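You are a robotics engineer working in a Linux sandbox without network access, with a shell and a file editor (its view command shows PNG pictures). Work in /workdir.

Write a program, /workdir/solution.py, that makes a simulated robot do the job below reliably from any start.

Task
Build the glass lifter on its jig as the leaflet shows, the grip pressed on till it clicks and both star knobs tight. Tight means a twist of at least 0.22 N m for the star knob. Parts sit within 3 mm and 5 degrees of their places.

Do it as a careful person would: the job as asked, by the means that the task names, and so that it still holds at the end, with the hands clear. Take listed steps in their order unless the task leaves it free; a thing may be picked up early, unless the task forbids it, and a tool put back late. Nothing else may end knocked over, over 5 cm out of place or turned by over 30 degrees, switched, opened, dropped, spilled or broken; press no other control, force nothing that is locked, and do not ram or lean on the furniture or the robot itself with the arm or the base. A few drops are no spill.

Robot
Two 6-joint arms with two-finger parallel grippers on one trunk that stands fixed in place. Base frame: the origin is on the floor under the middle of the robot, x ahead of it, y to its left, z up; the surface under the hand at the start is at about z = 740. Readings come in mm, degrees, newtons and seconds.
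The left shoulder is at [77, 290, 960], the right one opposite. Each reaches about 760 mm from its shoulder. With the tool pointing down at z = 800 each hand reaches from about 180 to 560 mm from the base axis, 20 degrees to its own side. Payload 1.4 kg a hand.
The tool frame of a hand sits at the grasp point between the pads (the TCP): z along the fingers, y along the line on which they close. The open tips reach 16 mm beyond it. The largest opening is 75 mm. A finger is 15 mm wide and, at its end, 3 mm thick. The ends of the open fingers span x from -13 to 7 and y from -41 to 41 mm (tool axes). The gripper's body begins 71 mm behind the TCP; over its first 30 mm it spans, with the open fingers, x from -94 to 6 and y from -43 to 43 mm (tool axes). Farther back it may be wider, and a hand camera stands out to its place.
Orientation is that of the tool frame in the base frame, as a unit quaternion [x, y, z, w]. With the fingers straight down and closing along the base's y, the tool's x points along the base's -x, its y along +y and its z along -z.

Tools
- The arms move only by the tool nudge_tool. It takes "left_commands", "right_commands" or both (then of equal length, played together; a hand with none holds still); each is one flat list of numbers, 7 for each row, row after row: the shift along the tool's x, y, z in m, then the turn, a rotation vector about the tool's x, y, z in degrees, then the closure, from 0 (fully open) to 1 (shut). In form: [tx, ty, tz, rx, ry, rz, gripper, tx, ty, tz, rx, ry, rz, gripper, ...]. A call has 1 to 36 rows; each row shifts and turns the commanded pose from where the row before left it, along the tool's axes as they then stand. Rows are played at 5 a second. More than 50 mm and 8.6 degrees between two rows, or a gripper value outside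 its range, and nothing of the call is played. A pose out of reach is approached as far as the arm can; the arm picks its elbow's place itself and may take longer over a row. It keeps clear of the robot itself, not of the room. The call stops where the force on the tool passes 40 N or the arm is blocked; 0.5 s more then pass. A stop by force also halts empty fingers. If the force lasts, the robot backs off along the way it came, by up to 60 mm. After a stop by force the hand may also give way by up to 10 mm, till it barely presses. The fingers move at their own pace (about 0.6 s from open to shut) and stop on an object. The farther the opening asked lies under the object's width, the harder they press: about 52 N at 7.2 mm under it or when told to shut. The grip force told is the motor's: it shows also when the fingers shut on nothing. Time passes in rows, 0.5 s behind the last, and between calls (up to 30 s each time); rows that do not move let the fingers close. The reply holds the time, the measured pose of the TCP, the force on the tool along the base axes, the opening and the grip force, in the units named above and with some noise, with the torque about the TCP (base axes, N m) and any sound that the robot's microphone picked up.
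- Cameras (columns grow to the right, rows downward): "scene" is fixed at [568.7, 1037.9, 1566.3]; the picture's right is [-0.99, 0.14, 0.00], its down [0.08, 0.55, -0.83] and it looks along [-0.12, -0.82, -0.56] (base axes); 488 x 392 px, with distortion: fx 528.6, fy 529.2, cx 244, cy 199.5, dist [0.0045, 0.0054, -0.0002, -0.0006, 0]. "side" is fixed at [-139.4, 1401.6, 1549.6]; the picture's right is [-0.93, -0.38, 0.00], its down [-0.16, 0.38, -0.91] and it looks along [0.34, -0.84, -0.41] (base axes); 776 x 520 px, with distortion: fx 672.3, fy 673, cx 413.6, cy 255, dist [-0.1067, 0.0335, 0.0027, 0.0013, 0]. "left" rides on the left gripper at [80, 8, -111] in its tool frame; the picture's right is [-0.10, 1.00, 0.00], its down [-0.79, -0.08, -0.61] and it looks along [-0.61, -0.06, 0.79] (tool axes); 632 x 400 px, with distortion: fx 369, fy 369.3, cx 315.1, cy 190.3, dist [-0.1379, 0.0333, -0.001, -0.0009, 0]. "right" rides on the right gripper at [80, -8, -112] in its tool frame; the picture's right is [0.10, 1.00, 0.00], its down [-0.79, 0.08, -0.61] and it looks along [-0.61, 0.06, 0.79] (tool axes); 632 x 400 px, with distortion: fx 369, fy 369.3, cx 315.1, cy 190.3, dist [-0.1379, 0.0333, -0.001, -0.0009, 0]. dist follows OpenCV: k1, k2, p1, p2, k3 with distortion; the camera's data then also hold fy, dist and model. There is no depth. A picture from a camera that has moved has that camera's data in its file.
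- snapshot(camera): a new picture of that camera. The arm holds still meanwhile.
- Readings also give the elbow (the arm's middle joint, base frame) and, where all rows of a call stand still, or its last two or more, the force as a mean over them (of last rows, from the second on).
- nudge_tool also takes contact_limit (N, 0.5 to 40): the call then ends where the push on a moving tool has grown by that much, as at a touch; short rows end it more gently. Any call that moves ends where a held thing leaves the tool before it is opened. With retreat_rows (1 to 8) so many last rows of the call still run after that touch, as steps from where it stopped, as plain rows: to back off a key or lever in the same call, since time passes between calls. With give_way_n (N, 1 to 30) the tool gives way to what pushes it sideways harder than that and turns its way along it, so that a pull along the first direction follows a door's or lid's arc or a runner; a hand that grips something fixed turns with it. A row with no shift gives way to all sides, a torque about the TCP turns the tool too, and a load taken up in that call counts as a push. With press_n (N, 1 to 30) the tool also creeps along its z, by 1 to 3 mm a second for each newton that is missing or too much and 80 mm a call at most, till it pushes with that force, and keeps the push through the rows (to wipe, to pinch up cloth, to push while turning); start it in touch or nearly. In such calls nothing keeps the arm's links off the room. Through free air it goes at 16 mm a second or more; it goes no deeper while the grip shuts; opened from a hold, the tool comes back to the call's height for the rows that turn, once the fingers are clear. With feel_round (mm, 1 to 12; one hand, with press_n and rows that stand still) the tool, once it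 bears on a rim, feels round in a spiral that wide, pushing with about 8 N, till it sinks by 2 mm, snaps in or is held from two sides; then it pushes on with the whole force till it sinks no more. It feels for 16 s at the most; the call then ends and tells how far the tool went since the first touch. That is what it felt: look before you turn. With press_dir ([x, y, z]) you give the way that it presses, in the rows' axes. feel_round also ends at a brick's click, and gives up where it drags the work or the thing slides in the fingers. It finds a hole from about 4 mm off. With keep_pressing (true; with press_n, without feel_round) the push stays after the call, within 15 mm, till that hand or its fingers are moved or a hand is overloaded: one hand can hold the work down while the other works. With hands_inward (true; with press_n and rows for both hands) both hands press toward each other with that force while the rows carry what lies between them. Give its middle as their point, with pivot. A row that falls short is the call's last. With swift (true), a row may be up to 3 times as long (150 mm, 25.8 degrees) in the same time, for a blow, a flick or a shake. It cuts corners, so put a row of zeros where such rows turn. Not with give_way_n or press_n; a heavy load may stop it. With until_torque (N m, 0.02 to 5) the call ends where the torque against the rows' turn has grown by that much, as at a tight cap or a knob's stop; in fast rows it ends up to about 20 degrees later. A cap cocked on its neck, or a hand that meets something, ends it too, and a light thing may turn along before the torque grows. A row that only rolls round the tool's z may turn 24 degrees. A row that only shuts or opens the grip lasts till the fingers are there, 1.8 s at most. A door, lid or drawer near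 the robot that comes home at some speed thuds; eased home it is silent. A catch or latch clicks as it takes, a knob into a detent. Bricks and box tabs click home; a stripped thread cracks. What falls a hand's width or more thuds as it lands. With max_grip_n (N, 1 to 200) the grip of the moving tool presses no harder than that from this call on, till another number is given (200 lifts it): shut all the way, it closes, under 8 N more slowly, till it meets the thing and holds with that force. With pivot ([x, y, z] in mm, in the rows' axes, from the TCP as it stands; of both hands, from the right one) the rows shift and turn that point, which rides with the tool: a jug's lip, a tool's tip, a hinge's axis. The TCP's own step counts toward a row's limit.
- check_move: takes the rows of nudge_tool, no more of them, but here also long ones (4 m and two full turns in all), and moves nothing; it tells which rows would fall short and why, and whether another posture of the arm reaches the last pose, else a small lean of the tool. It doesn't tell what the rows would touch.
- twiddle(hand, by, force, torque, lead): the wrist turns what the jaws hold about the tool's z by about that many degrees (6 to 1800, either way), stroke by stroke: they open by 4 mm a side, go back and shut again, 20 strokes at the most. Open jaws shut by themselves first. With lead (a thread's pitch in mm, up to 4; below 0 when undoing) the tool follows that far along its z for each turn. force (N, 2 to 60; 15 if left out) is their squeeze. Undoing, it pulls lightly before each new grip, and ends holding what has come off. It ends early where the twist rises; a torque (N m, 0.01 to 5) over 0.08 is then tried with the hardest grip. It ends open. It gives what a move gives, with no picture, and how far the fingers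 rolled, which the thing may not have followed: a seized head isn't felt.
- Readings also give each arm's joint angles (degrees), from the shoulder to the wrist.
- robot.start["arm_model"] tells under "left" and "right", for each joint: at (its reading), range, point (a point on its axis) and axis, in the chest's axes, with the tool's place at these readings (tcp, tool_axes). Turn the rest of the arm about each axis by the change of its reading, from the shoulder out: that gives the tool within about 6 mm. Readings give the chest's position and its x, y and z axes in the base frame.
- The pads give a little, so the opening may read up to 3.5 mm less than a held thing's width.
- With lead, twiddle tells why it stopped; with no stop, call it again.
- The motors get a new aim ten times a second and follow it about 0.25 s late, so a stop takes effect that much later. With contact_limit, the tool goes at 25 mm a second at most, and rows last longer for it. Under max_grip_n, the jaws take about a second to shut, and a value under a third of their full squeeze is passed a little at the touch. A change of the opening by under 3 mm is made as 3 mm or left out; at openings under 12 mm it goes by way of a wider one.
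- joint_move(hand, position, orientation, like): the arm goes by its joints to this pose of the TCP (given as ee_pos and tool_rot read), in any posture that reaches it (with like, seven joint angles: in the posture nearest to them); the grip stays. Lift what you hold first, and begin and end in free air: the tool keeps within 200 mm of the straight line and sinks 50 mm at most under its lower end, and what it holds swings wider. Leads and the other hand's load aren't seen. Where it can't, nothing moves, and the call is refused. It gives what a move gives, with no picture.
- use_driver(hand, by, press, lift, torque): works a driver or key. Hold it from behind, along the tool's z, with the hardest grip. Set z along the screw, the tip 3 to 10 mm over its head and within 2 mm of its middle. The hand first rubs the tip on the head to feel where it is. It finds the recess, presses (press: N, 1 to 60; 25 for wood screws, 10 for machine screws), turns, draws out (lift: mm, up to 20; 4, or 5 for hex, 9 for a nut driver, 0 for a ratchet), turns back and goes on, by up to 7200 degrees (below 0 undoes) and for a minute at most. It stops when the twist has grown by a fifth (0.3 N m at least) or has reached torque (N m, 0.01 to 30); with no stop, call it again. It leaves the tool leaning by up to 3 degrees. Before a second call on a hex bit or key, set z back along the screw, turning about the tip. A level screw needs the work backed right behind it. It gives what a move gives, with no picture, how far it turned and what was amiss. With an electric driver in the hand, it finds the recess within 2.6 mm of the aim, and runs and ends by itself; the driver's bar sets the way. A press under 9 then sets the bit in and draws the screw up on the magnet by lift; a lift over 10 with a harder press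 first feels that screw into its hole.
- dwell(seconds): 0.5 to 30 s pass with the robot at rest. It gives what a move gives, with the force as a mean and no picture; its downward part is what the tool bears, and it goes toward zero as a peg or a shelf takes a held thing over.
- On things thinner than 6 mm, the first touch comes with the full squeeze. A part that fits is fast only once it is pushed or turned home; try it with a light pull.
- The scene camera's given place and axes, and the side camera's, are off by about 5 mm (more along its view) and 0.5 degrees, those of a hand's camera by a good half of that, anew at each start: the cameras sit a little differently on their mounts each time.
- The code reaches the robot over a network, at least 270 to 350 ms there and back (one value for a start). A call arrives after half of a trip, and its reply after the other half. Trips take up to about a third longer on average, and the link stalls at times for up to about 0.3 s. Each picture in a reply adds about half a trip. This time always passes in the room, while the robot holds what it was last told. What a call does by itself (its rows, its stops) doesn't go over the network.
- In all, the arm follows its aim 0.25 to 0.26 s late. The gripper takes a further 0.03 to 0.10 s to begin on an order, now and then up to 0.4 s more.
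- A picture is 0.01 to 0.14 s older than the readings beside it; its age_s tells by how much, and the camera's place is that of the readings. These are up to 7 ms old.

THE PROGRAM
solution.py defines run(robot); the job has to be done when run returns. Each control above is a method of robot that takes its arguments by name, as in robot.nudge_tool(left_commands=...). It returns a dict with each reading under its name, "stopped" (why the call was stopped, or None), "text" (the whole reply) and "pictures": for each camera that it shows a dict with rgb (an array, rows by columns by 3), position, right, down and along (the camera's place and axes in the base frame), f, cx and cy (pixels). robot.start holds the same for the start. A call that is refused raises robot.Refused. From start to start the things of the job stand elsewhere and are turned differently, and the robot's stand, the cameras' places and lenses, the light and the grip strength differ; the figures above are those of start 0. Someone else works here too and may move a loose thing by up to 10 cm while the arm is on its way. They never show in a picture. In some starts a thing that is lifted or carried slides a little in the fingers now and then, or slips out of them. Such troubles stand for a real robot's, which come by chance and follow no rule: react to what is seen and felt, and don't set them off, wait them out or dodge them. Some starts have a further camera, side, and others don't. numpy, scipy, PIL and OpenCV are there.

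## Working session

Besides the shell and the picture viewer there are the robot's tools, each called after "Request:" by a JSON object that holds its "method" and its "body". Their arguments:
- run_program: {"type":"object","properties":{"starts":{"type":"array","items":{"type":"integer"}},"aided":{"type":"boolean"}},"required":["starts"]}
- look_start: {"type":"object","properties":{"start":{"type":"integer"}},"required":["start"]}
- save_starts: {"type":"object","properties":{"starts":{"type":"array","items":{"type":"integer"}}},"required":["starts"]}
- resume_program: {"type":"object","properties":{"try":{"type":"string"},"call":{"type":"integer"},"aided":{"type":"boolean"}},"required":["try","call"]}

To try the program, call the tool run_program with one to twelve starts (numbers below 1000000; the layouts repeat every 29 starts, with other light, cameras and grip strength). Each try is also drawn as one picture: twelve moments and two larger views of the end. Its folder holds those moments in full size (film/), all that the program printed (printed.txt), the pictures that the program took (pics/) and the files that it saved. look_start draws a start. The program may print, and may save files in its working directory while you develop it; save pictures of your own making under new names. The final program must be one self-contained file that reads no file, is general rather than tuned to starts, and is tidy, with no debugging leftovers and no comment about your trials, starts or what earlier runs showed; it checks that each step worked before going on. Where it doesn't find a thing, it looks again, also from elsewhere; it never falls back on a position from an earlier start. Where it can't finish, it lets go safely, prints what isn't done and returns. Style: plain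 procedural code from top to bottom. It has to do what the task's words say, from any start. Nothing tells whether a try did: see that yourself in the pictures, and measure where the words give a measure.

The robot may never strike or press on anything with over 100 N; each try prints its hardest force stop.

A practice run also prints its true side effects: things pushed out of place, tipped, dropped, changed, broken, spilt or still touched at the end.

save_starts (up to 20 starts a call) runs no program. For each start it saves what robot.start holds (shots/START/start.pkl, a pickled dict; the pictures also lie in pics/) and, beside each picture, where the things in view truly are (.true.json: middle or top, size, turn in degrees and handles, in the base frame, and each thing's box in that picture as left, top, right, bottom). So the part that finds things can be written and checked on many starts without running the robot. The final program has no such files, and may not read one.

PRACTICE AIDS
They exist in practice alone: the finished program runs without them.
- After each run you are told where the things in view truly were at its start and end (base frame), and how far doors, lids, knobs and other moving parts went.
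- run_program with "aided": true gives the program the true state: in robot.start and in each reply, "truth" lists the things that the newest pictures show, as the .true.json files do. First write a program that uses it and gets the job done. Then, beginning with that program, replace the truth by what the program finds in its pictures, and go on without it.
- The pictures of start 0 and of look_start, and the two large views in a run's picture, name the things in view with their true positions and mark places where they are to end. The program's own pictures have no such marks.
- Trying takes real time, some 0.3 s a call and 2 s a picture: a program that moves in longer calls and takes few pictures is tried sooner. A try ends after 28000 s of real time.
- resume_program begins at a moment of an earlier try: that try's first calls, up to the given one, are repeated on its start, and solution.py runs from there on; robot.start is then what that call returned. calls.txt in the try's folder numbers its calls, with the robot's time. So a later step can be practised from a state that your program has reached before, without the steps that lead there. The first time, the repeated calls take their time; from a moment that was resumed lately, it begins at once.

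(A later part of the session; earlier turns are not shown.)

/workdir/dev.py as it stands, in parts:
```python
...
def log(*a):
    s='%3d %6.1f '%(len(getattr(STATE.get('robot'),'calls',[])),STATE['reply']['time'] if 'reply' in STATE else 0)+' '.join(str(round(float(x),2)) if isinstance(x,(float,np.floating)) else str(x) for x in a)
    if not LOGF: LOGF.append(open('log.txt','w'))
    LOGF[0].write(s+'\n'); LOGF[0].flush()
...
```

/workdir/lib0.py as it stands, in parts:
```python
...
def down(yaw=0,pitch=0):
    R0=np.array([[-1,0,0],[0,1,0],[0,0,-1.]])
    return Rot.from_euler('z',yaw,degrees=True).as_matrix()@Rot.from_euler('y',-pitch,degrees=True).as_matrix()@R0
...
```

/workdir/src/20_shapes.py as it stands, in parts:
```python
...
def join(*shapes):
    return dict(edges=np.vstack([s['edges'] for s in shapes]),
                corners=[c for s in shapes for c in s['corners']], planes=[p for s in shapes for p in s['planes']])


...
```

```bash
cd /workdir && cat > lg.sh <<'E'
#!/bin/bash
# lg.sh run from to pattern
awk -v a=$2 -v b=$3 '$1>=a && $1<=b' runs/$1/log.txt | grep -E "${4:-.}" | grep -v "follow miss\|pulse\|checkpoint" | sed 's/np.float64//g; s/  */ /g; s/\[ /[/g' | cut -c1-${5:-130}
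E
chmod +x lg.sh; grep -h "placed" runs/022_start*/log.txt | sed 's/  */ /g; s/\[ /[/g' | awk '{$1="";$2=""; print}' | sort | awk '{printf "%s |", $0; if (NR%3==0) print ""}' | sed 's/placed//g' | cut -c1-170 | grep -v "pad.*pad.*pad\|knob.*knob.*knob"; echo; ./lg.sh 022_start29 150 330 "plan|placed|pressed|insert|bring|look|recheck|##"
```

```text
  body  [-0.1 0.3 -1.5 0.1 -0.1 0.1] 0.86 162 |  body  [-0.2 0.3 -1.7 0.3 -0.1 0. ] 0.85 160 |  body  [-1.1 0.1 -1.7 -0. -0.3 0.3] 0.83 154 |
  body  [-1.1 1.2 -1.7 -0.1 -0.2 0. ] 0.82 147 |  body  [-1.2 0. -1.7 0.1 -0.4 0. ] 0.77 132 |  body  [-1.5 0.7 -1.5 0. -0.4 -0.2] 0.82 151 |
  body  [-3.5 0.2 -2. 0.2 -0.9 0. ] 0.79 144 |  body  [-3.6 -0.4 -1.6 0. -0.3 0.4] 0.82 179 |  body  [-3.9 -0.1 -1.7 0.3 -0.4 0. ] 0.8 157 |
  body  [-4.1 -0.4 -2. -0.1 -0.4 0.2] 0.83 181 |  body  [-4.5 -0.6 -1.9 0.2 -0.4 -0.1] 0.84 178 |  body  [-4.5 -0.8 -2. 0.3 -0.5 -0.1] 0.84 181 |
  body  [-4.6 -1.3 -1.9 -0. -0.4 -0. ] 0.82 180 |  body  [-4.8 -1. -1.6 0.2 -0.3 0.1] 0.85 178 |  body  [-4.9 -0.8 -1.6 0.1 -0.3 -0.1] 0.84 180 |
  body  [0. -0.7 -0.2 0.3 -1.1 0.2] 0.81 150 |  body  [0.3 -0.1 -1.5 -0.3 0.1 -0. ] 0.88 185 |  body  [1.3 0.1 0.6 -0.1 -0.8 -0. ] 0.81 146 |
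  grip  [-0.4 0.1 -1.4 -0.2 -0.4 -0.3] 0.91 90 |  grip  [-0.8 0.1 -0.1 -0.1 -0.2 -0.1] 0.95 86 |  grip  [-0.9 0.2 0.7 0.3 -0.7 0. ] 0.91 78 |
  grip  [-2.5 0. 1.3 0. 0.4 -0.1] 0.99 82 |  grip  [-2.6 -0. 1.7 0.5 1. 0. ] 1.0 82 |  grip  [-2.7 -0.3 2.7 -0. 0. -0.3] 0.92 83 |
  grip  [-3. 0.7 -0.5 -0.1 -1.8 -0.5] 0.91 77 |  grip  [-3.6 0.4 2.8 0.9 0.5 0.1] 0.92 83 |  grip  [-3.7 0.4 2.6 1.3 1.1 -0.3] 0.91 78 |
  grip  [-3.9 0.4 3.3 0.5 0.3 -0.1] 0.91 83 |  grip  [-4. -0.6 3.4 -0.3 0.2 0.2] 0.94 83 |  grip  [-4.1 0.4 2.5 0.2 0.4 -0.1] 0.93 82 |
  grip  [-4.3 -0.2 2.8 -0. 0.1 -0.1] 0.94 83 |  grip  [-4.3 0.1 2.7 -0. 0.9 -0.3] 0.95 83 |  grip  [-4.7 0.5 2.6 1. 0.2 0.1] 0.94 82 |
  grip  [-5. -0.1 3.1 0.3 1.2 -0.3] 0.93 82 |  grip  [-5. 0.1 2.9 -0.2 0.3 0.1] 0.91 80 |  grip  [-5. 0.1 3.1 0.4 0.7 -0.3] 0.98 84 |
  grip  [1.7 0.2 0.5 -0.2 0.2 0. ] 1.0 91 |  grip  [2.3 -0.3 1.9 -0.3 0.2 -0. ] 0.86 76 |  grip  [3. -0.4 1.2 -0.6 -0.2 -0.1] 0.95 78 |
  knob  [1.1 1.3 0.1 -0.9 1.3 12. ] 0.88 115 |  pad  [-0.1 -1.1 1.5 -0.4 -0.3 -0. ] 0.91 157 |  pad  [-0.1 0.8 1.2 0.2 0.1 0.3] 0.92 157 |
  spring  [-0.6 -0.6 -0. 0. -0.1 0. ] 0.73 62 |  spring  [-0.6 -1.3 0. -0.1 -0.1 -0. ] 0.74 63 |  spring  [-0.7 -0. 0. -0. -0. -0. ] 0.66 55 |
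  spring  [-0.8 -1.8 0.1 0. 0. -0. ] 0.91 45 |  spring  [-0.8 0.9 0.1 -0.1 0. 0. ] 0.79 66 |  spring  [-0.8 1.7 -0.1 -0.1 -0. -0. ] 0.7 59 |
  spring  [-0.9 1.1 -0.2 0. -0.1 0. ] 0.63 52 |  spring  [-1.1 -0.7 0.2 -0.1 -0. -0. ] 0.81 68 |  spring  [-1.1 -0.8 -0.2 -0.1 -0. -0. ] 0.76 63 |
  spring  [-1.1 0.4 -0.1 -0. -0. -0. ] 0.65 39 |  spring  [-1.2 0.8 0.2 -0. 0.1 0. ] 0.77 65 |  spring  [-1.3 -0.1 0. -0. -0.1 -0. ] 0.78 62 |
  spring  [-1.6 0.7 -0.2 -0.1 0. 0. ] 0.72 58 |  spring  [-1.8 -0.1 0.2 -0.1 -0.1 -0. ] 0.72 62 |  spring  [-1.8 -0.5 0.1 -0.1 -0.1 -0. ] 0.82 69 |
  spring  [-1.9 -0.2 -0.1 -0.1 -0.1 -0. ] 0.48 37 |  spring  [-2.1 -0.4 0.1 0. -0.1 0. ] 0.88 74 |  spring  [-2.2 0.2 -0.1 -0.1 0. 0. ] 0.82 52 |
  spring  [0.1 -0.6 -0.1 -0. -0.1 -0. ] 0.66 55 |  spring  [0.5 -0.1 0.1 -0. -0. -0. ] 0.66 50 |  spring  [0.6 -0.7 0. 0.1 0. -0. ] 0.71 52 |
  spring  [0.7 1.4 0.1 -0. -0. -0. ] 0.83 71 |  spring  [0.8 0.7 0. 0. -0.1 0. ] 0.68 58 |  spring  [1. -0.3 -0. -0. -0. -0. ] 0.69 55 |

152 407.6 right bring 1 [3.12 0.35 -0.02 0.45 -8.89 0.1 ]
156 412.8 right bring 2 [-1.43 -0.19 -2.78 0.49 -7.65 0.11]
162 421.0 right bring 3 [0.34 -0.01 -0.95 0.51 -7.74 0.34]
164 423.1 right bring 4 [-0.01 0.3 -2.87 0.4 -7.46 -0.42]
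167 434.8 right insert [1.05 0.25 0.33 0.07 -0.26 -0.21] [1.3, 0.1, -0.2]
167 434.8 right pressed 0 [1.05 0.25 0.33 0.07 -0.26 -0.21] [1.3, 0.1, -0.2]
170 440.4 spring placed [-0.7 -0. 0. -0. -0. -0. ] 0.66 55
170 440.4 plan spring 1 4.83 right 40.0 False
172 446.8 right look spring [-1.47 0.56 -1.15 0.19 -0.04 -0. ] 0.9 87
174 450.4 right look spring [0.33 1.95 -1.62 -0.02 -0.09 0. ] 0.84 80
181 469.4 right bring 0 [-3.63 -0.55 -26.91 -0.26 0.71 0.78]
184 475.8 right bring 1 [-1.55 0.73 0.55 -0.85 1.31 -0.14]
189 482.3 right bring 2 [-0.04 0.72 -0.96 -0.87 0.68 0.15]
190 487.0 right insert [-1.18 1.27 0.85 0.36 0.3 0.16] [-0.8, 0.1, -0.8]
190 487.0 right pressed 0 [-1.18 1.27 0.85 0.36 0.3 0.16] [-0.8, 0.1, -0.8]
193 492.7 spring placed [0.6 -0.7 0. 0.1 0. -0. ] 0.71 52
193 492.7 plan body 0 2.72 right 16.0 False
195 496.8 right look body [2.27 0.24 1.98 0.46 -0.24 0.05] 0.95 212
197 500.6 right look body [3.15 -0.35 2.81 0.4 -0.56 0.19] 0.95 201
203 516.3 right bring 0 [3.57 6.75 -31.1 0.79 -0.31 0.29]
206 523.7 right bring 1 [-0.74 -7.64 -0.97 -0.03 0.21 0.07]
212 532.0 right bring 2 [-2.5 -0.05 -0.02 1.1 -0.1 0.38]
215 535.6 right bring 3 [0.73 7.89 -0.15 0.96 -1.01 -0.19]
222 545.0 right bring 4 [1. -1.22 0.37 0.08 -0.3 0.04]
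223 549.8 right insert [-0.3 -1.83 -21.82 -0.36 0.51 0.04] [-0.3, 1.6, 6.8]
224 551.7 right pressed 0 [-0.28 -1.81 -21.83 -0.36 0.51 0.04] [3.0, 1.5, 6.6]
227 561.4 right pressed 1.5 [-0.01 -2.14 -22.92 -0.32 0.22 0.02] [-2.7, -1.7, 3.6]
230 573.2 right pressed 2.5 [0.57 -1.75 -22.13 -0.24 0.12 -0.05] [-0.8, -0.8, 4.3]
234 588.0 right pressed 3.5 [0.78 -1.88 -22.48 -0.21 -0.05 -0.16] [3.8, 1.0, 6.6]
237 593.8 right bring 0 [1.01 4.96 -30.4 1.09 -0.16 -0.11]
240 600.2 right bring 1 [1.86 -2.89 -1.27 0.1 -0.06 -0.07]
243 603.8 right bring 2 [-1.15 1.61 -1.37 1.02 0.44 0.06]
245 605.9 right bring 3 [0.15 -0.95 -1.64 0.45 0.26 -0.03]
246 610.8 right insert [0.32 -2.33 -21.38 -0.27 0.58 -0.34] [0.3, 1.6, 8.2]
247 612.7 right pressed 0 [0.32 -2.33 -21.4 -0.27 0.58 -0.34] [-0.4, -0.8, 6.9]
250 622.4 right pressed 1.5 [0.89 -2.84 -22.72 -0.29 0.24 -0.37] [0.0, 0.0, 4.4]
253 634.2 right pressed 2.5 [0.7 -2.86 -22.57 -0.28 0.22 -0.36] [0.1, 1.6, 5.1]
257 648.6 right pressed 3.5 [1.06 -2.23 -22.76 -0.22 0.21 -0.42] [2.5, 1.1, 6.5]
260 654.9 right bring 0 [2.93 -0.39 -27.6 0.81 -0. -0.4 ]
263 661.3 right bring 1 [2.35 1.98 -1.02 0.25 -0.42 0.04]
267 666.4 right bring 2 [-0. -0.37 0.49 -0.2 0.13 -0. ]
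268 671.1 right insert [-2.28 -0.02 -4.19 -0.1 0.68 0.05] [-1.2, -0.6, -2.9]
269 673.0 right pressed 0 [-1.55 0.42 -2.09 -0.02 0.53 0.05] [2.4, 0.5, 2.7]
272 678.7 body placed [-3.9 -0.1 -1.7 0.3 -0.4 0. ] 0.8 157
272 678.7 plan body 0 2.71 right 16.0 False
274 681.9 right look body [0.49 -0.26 0.9 -0.21 0.08 0.09] 0.84 200
276 685.4 right look body [-0.5 -0.56 1.24 -0.06 -0.16 -0.01] 0.82 184
284 701.9 right bring 0 [0.01 8.68 -29.71 0.94 -0.16 0.23]
287 708.5 right bring 1 [-1.31 -5.92 -4.37 0.14 0.71 -0.04]
291 713.5 right bring 2 [1.11 1.93 0.5 1.64 0.37 0.11]
294 717.2 right bring 3 [-0.8 0.37 0.08 1.24 0.61 0.08]
295 722.0 right insert [-0.55 0.09 -2.15 -0.14 0.24 -0.12] [0.7, 1.5, -0.2]
296 723.8 right pressed 0 [0.18 0.49 -0.69 -0.06 0.09 -0.12] [0.2, 0.7, 3.3]
299 729.3 body placed [-3.6 -0.4 -1.6 0. -0.3 0.4] 0.82 179
299 729.3 plan body 0 2.71 right 16.0 False
301 732.2 right look body [0.54 -0.24 -0.01 -0.05 -0.01 0. ] 0.83 194
303 735.9 right look body [-0.65 -1.29 1.43 -0.21 -0.21 -0.1 ] 0.8 181
312 753.6 right bring 0 [0.63 7.98 -27.34 1.06 -0.56 -0.16]
315 759.9 right bring 1 [1.99 -0.67 -1.36 0.25 0.08 -0.14]
318 763.5 right bring 2 [0.17 -5.27 -1.41 0.39 0.68 -0.1 ]
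322 768.6 right bring 3 [-0.27 2.14 -0.8 2. 0.72 0.1 ]
327 775.1 right bring 4 [1.51 -0.1 -1.23 1.3 0.52 -0.06]
329 781.4 right insert [-0.12 -0.15 -0.52 0.14 0.53 -0.23] [0.4, 0.2, -1.5]
330 783.3 right pressed 0 [1.64 -0.29 1.88 0.03 0.19 -0.28] [2.8, 1.5, 4.6]
```

```bash
cd /workdir && python - <<'E'
import glob,re,numpy as np
def nums(s): return np.array([float(x) for x in re.findall(r'-?\d+\.?\d*',s)])
for f in sorted(glob.glob('runs/022_start*/log.txt')):
    kind=None; J={}; P=[]
    for l in open(f):
        w=l.split()
        if len(w)>3 and w[2]=='plan': kind=w[3]
        if len(w)>3 and w[3]=='jig' and w[2] in('left','right') and kind:
            v=nums(l[l.index('['):]); J.setdefault((kind,w[2][0]),[]).append(v)
        if len(w)>3 and w[3]=='pressed' and (w[4]!='0' or kind in('body','grip')): P.append('%s%s:%.0f'%(kind[0],w[4],nums(l[l.index('['):])[2]))
    print(f[9:16],' '.join('%s%s[%s]'%(k[0][:2],k[1],','.join('%.0f'%a[0] for a in v[:7]) if k[0] in('body','grip') else '%.1f'%np.median([a[0] for a in v])) for k,v in J.items()),'|',' '.join(P[:9]))
E
./lg.sh 022_start31 110 200 "held|bring|##|plan" 110 | head -24; ./lg.sh 022_start40 100 200 "held spring|bring|##|plan" 110 | head -12
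```

```text
start29 par[1.3] pal[-1.6] spr[0.8] bor[7,0,-1,7,7,7,5] | p1.5:-5 p2.5:-4 p3.5:-4 p1.5:-5 p2.5:-4 p3.5:-4 b0:-22 b1.5:-23 b2.5:-22
start31 par[1.1] spr[0.9] | p1.5:-5 p2.5:-5 p3.5:-5 p1.5:-7 p2.5:-7 p3.5:-6 p1.5:-1
start32 par[1.4] pal[-1.5] spr[0.9] spl[-0.7] bol[-2,0,0,-2] grr[0,1,1,4] grl[1] knr[1.2] knl[-0.5] | b0:2 g0:-0
start33 pal[-2.2] par[-0.0] spr[1.6] spl[0.3] bor[7,-0,0,3] grr[2,3,3,3,1,2,2] | p1.5:-7 p2.5:-7 p3.5:-2 b0:2 g0:-0 g0:-4 g0:-1 g0:-2 g0:-1
start34 par[-0.3] pal[-2.9] spr[-0.6] spl[-4.6] bor[0,-0,0,2] grr[-0,1,-0,1,2] knl[-3.0] knr[-1.4] | b0:-0 g0:-2 k1.5:-4 k2.5:-4 k3.5:-5
start35 par[0.4] pal[-3.0] spl[-2.4] spr[1.8] bor[2,-0,-0,2] grr[0,1,2,2,3] knr[0.8] knl[-3.5] | p1.5:-6 p2.5:-5 p3.5:-5 p1.5:-5 p2.5:-0 b0:1 g0:-2 k1.5:-6 k2.5:-5
start36 pal[-1.0] par[1.2] spr[0.2] spl[-3.3] bor[4] | p1.5:-5 p2.5:-5 p3.5:-5
start37 pal[-3.2] par[1.4] spr[0.6] spl[-2.6] bor[0,-0,-0,1] grr[-0,-0,-0,-2,-0] knl[-2.8] knr[0.1] | b0:-2 g0:-0 k1.5:0
start39 pal[-1.8] par[1.2] spr[1.0] spl[-1.7] bor[-0,-0,-0,6,-0,-0,0] grr[0,2,3,4,2,3,2] knl[0.0] knr[1.5] | b0:0 b0:1 g0:-9 g1.5:-5 g2.5:-1 g0:-2
start40 par[1.5] pal[-2.1] spl[-1.1] spr[1.4] bor[3,-1,-1,0,-2,2] grr[3,2,3,2] knr[0.8] knl[-0.3] | b0:-1 g0:1
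start42 par[0.7] pal[-2.6] spr[0.8] spl[-2.1] bor[0,-0,-0,-0,3] grr[2,2,2,3,3] knr[1.9] | b0:0 g0:0
start43 par[0.0] pal[-0.1] spl[-1.0] spr[0.2] bor[-1,0,0,2] grr[-0,2,4,3,4,1,1] knr[0.4] knl[-1.2] | b0:-1 g0:-1
112 313.7 right held pad 11.3 [-0.03 0.01 0.04 0.04 0.07 -0.02] 0.91 121
112 313.7 right bring 0 [3.27 -2.72 -17.46 0.36 0.3 0.14]
115 319.4 right held pad 11.3 [0.03 -0.01 -0.07 0.02 0.05 -0.01] 0.95 125
115 319.4 right bring 1 [2.85 1.26 1.65 0.3 -0.98 -0.19]
119 324.4 right held pad 11.3 [-0.03 0. 0. 0.06 0.06 -0.07] 0.92 121
119 324.4 right bring 2 [-1.04 0.16 -0.98 0.57 0.2 0.8 ]
124 331.0 right held pad 11.3 [0.04 0.02 -0.02 0.02 0.09 0.02] 0.87 115
124 331.0 right bring 3 [1.23 0.32 2.07 0.46 -0.47 0.09]
128 336.0 right held pad 11.3 [-0.03 -0.02 -0.02 0.04 -0.01 -0.02] 0.92 123
128 336.0 right bring 4 [-0.9 -0.69 -2.46 0.17 0.11 -0.25]
133 347.5 plan spring -1 0.09 right 0.0 False
142 368.5 right held spring 24.0 [1.86 0.31 1.05 0.12 -0.45 -0. ] 0.77 44
144 374.4 right held spring 24.0 [0.01 -0.07 -0. 0.01 -0.04 -0. ] 0.83 48
144 374.4 right bring 0 [-1.69 1.25 -28.59 0.2 1.04 -0.79]
147 380.4 right held spring 24.0 [0.52 0.14 -0.04 0.42 -1.66 -0.01] 0.84 48
147 380.4 right bring 1 [2.64 -0.05 -0.02 0.28 0.82 0.16]
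152 387.1 right held spring 24.0 [0.14 0.14 -0.01 0.56 -0.5 0.01] 0.77 43
152 387.1 right bring 2 [0.04 0.54 0.44 0.79 1.89 -0.74]
156 397.5 plan spring 1 0.66 right 8.0 False
164 416.9 right held spring 24.3 [-0.06 0.24 -0.32 0.05 -1.09 -0.01] 0.88 56
166 422.6 right held spring 24.3 [0.11 -0.02 0.03 -0. -0.07 0. ] 0.83 52
166 422.6 right bring 0 [-0.56 -1.7 -28.43 0.28 1.23 -0.83]
169 428.9 right held spring 24.3 [-2.97 -0.01 5.35 0.25 -8. -0.01] 0.74 48
169 428.9 right bring 1 [-6.21 -0.21 2.93 0.4 7.8 0.44]
100 264.4 left held spring 24.5 [-0.2 -0.54 -0.28 0.38 -0.6 -0.1 ] 0.85 53
100 264.4 left bring 2 [-1.03 0.16 -1.6 0.53 0.65 -0.65]
104 269.5 left held spring 24.5 [-0.05 0.07 -0.04 0.01 -0.06 -0. ] 0.77 49
104 269.5 left bring 3 [0.07 -1.18 0.46 0.24 0.42 0.08]
106 271.7 left held spring 24.5 [0.01 -0.04 0. 0.01 -0.03 -0. ] 0.78 48
106 271.7 left bring 4 [-0.04 0.67 -1.96 0.8 0.54 -0.33]
110 282.3 plan spring -1 2.58 right 35.0 False
121 311.3 right held spring 24.7 [-1.93 1.47 0.67 0.43 0.02 -0.3 ] 0.75 49
123 318.2 right held spring 24.7 [-1.96 0.08 0.91 -0.54 16.18 0.51] 0.84 31
123 318.2 ## slipped spring 24.7 [486.64 -189.34 829.15] [486.64 -189.34 829.15]
126 322.9 ## awry [-2.88 1.44 2.07 -0.37 14.94 0.36] 0.77
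128 328.5 right held spring 24.7 [-0.33 -0.09 2.78 0.04 -15.84 -0.04] 0.71 49
```

```bash
cd /workdir && python - <<'E'
import glob,re,numpy as np
def nums(s): return np.array([float(x) for x in re.findall(r'-?\d+\.?\d*',s)])
for f in sorted(glob.glob('runs/022_start*/log.txt')):
    first=False
    for l in open(f):
        w=l.split()
        if len(w)>3 and w[3]=='closed': first=True
        if len(w)>3 and w[3]=='held':
            v=nums(l[l.index('['):])
            if np.abs(v[:6]/[1.5,1.5,1.5,2,2.5,2]).max()>(2.5 if first else 1) or v[6]<.7: print(f[14:16],w[0],w[4],'F' if first else ' ',w[5],v[:6].round(0),v[6:])
            first=False
E
python - <<'E'
import glob,re,numpy as np
def nums(s): return np.array([float(x) for x in re.findall(r'-?\d+\.?\d*',s)])
o=[]
for f in sorted(glob.glob('/workdir/runs/022_start*/log.txt')):
    for l in open(f):
        w=l.split()
        if len(w)>3 and w[2]=='plan': kind=w[3]; e=int(w[4])
        if len(w)>3 and w[3]=='bring': b=nums(l[l.index('['):])
        if len(w)>3 and w[3]=='insert' and kind=='pad':
            v=nums(l[l.index('['):]); o.append((v[2]<-3,'%s e%+d ready(%.1f %.1f %.1f) down(%.1f %.1f %.1f | %.1f)'%(f[23:25],e,b[0],b[1]*e,b[5],v[0],v[1]*e,v[2],v[5])))
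for a in sorted(o): print(*a)
E
```

```text
29 123 pad F 11.4 [-1. -0.  4.  0. -1.  0.] [  0.93 112.  ]
29 149 spring   24.0 [ 3. -0.  4.  0. -9.  0.] [ 0.78 52.  ]
29 152 spring   23.8 [-1.  0.  1.  0.  8. -0.] [ 0.77 54.  ]
29 348 body   21.6 [ 1.  0.  3.  0.  1. -0.] [  0.96 103.  ]
29 399 body F 21.6 [1. 0. 5. 0. 2. 1.] [  0.97 107.  ]
31 169 spring   24.3 [-3. -0.  5.  0. -8. -0.] [ 0.74 48.  ]
31 175 spring   24.3 [  3.   1.   5.   0. -16.   0.] [ 0.73 48.  ]
31 180 spring   24.3 [ 0. -0.  4.  0. -8.  0.] [ 0.73 50.  ]
31 201 spring   24.3 [-0.  2.  3.  0. -8. -0.] [ 0.72 50.  ]
31 204 spring   24.3 [ 1.  0.  4. -0. -8. -0.] [ 0.76 54.  ]
31 209 spring   24.3 [-1. -1.  4.  0. -0.  0.] [ 0.77 51.  ]
31 229 spring   24.3 [-2. -0.  3. -0. -0. -0.] [ 0.77 49.  ]
31 234 spring   24.3 [  2.   0.  -0.  -0. -16.  -0.] [ 0.73 46.  ]
31 238 spring   24.3 [ 4. -2.  2.  0. -8.  0.] [ 0.78 46.  ]
31 243 spring   24.3 [-0.  1.  8. -0. -8. -0.] [ 0.79 53.  ]
32 105 spring   24.2 [-2. -0.  3. -0.  1. -0.] [ 0.88 55.  ]
33 196 grip   28.3 [-1.  0.  2.  2.  2. -1.] [ 0.97 58.  ]
33 222 grip   28.5 [-3.  1.  2.  1.  2. -1.] [ 0.93 55.  ]
33 250 grip   28.4 [-3.  1.  2.  1.  2. -1.] [ 0.94 58.  ]
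33 301 grip F 28.3 [-4.  0.  4.  1.  2.  0.] [ 0.84 49.  ]
33 336 grip F 28.5 [-3.  0.  4.  1. -2. -0.] [ 0.86 50.  ]
33 341 grip   28.5 [-3. -0. -2. -2.  3.  0.] [ 0.97 56.  ]
33 378 grip F 28.5 [-3.  0.  5.  1. -1. -0.] [ 0.88 51.  ]
33 434 grip F 28.3 [-4.  0.  3.  0.  3. -0.] [ 0.93 54.  ]
33 527 grip   28.3 [-3.  1.  2.  1.  2. -1.] [ 0.97 57.  ]
34 192 grip   28.5 [ 1. -0. -2. -0. -2.  0.] [ 0.93 43.  ]
36 88 pad   11.4 [ 1.  0.  3.  0. -1.  1.] [  0.78 112.  ]
36 149 pad F 11.4 [ 0.  0.  7. -0. -2. -1.] [  0.86 121.  ]
37 179 grip   28.4 [-2.  0. -1.  1. -1.  0.] [ 0.9 44. ]
37 182 grip   28.4 [ 2.  0.  1.  2.  2. -0.] [ 0.98 52.  ]
40 123 spring   24.7 [-2.  0.  1. -1. 16.  1.] [ 0.84 31.  ]
40 128 spring   24.7 [ -0.  -0.   3.   0. -16.  -0.] [ 0.71 49.  ]
40 206 grip   28.3 [-2. -0.  0. -2.  1.  0.] [ 0.8 44. ]
42 134 spring   24.5 [-2.  1.  2. -0.  0.  0.] [ 0.73 51.  ]
43 94 spring   24.3 [-2. -1. -1. -0.  7.  0.] [ 0.77 48.  ]
43 102 spring   24.3 [-2.  1. -0.  0.  8. -0.] [ 0.78 49.  ]
43 178 grip   28.5 [-3. -0.  1.  1. -1.  2.] [ 0.79 37.  ]
43 181 grip   28.5 [-2.  0. -0. -1. 11. -2.] [ 0.89 47.  ]
False 29 e+1 ready(0.3 0.6 0.3) down(0.8 -0.6 -1.3 | -0.1)
False 29 e-1 ready(-0.1 0.2 -0.2) down(0.4 0.2 -1.1 | -0.0)
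False 31 e+1 ready(-0.9 -0.7 -0.2) down(-0.4 -0.5 -2.2 | -0.2)
False 32 e+1 ready(0.9 -0.7 -0.4) down(0.3 0.2 -1.3 | 0.2)
False 32 e-1 ready(-0.3 -0.2 0.1) down(0.4 -0.9 -0.9 | 0.1)
False 33 e+1 ready(0.1 0.0 -0.0) down(0.7 -0.9 -1.4 | -0.1)
False 34 e+1 ready(-0.6 -0.6 -0.3) down(0.0 0.0 -0.9 | 0.0)
False 34 e-1 ready(-0.2 -0.0 -0.1) down(-0.8 0.0 -1.9 | 0.3)
False 35 e-1 ready(0.4 0.2 -0.1) down(-0.4 -0.3 -1.1 | 0.3)
False 36 e+1 ready(-0.5 0.4 0.5) down(0.3 -0.4 -0.8 | 0.0)
False 36 e-1 ready(0.2 -0.8 -0.0) down(0.9 -0.3 0.3 | 0.0)
False 36 e-1 ready(0.6 0.2 0.1) down(1.5 -1.0 -0.8 | 0.1)
False 37 e+1 ready(0.6 0.3 -0.5) down(0.2 -0.6 -1.5 | 0.1)
False 37 e-1 ready(-0.3 0.1 -0.0) down(0.9 -0.6 -1.4 | -0.0)
False 39 e+1 ready(4.9 -3.2 0.1) down(-0.5 -0.5 -0.4 | -0.0)
False 39 e-1 ready(-0.3 -0.8 -0.0) down(0.3 -0.4 -1.3 | 0.1)
False 40 e+1 ready(0.9 0.5 -0.1) down(1.6 0.5 -0.8 | 0.2)
False 40 e-1 ready(-0.2 0.5 0.0) down(0.7 -0.3 -0.9 | -0.1)
False 42 e+1 ready(0.2 -0.3 0.2) down(-0.4 0.6 -0.6 | -0.1)
False 42 e-1 ready(-0.5 0.5 0.5) down(0.1 0.0 -2.0 | -0.0)
False 43 e+1 ready(-0.1 -0.6 -0.2) down(0.7 -1.6 -0.5 | 0.1)
False 43 e-1 ready(-0.1 -0.1 -0.2) down(-0.7 0.2 -0.9 | -0.1)
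True 29 e-1 ready(0.2 0.0 0.1) down(2.4 -0.7 -6.3 | 0.0)
True 29 e-1 ready(0.2 0.8 0.2) down(3.3 -0.2 -6.2 | 0.2)
True 31 e-1 ready(-0.3 0.8 0.1) down(-0.9 1.3 -4.0 | 0.3)
True 31 e-1 ready(-0.7 0.1 0.2) down(3.0 -0.2 -7.3 | 0.2)
True 31 e-1 ready(0.2 -0.1 0.1) down(2.5 -0.3 -5.9 | 0.1)
True 33 e-1 ready(0.6 -0.5 0.3) down(2.5 -0.6 -7.5 | -0.1)
True 35 e+1 ready(-0.6 -0.6 0.3) down(2.2 -4.2 -5.7 | 0.2)
True 35 e-1 ready(0.0 -0.2 0.9) down(3.0 -0.5 -6.5 | 0.1)
True 36 e-1 ready(-0.4 -0.4 0.1) down(2.5 -3.0 -4.8 | 0.1)
True 36 e-1 ready(-1.8 -1.3 -1.1) down(4.7 -0.3 -3.1 | -0.1)
```

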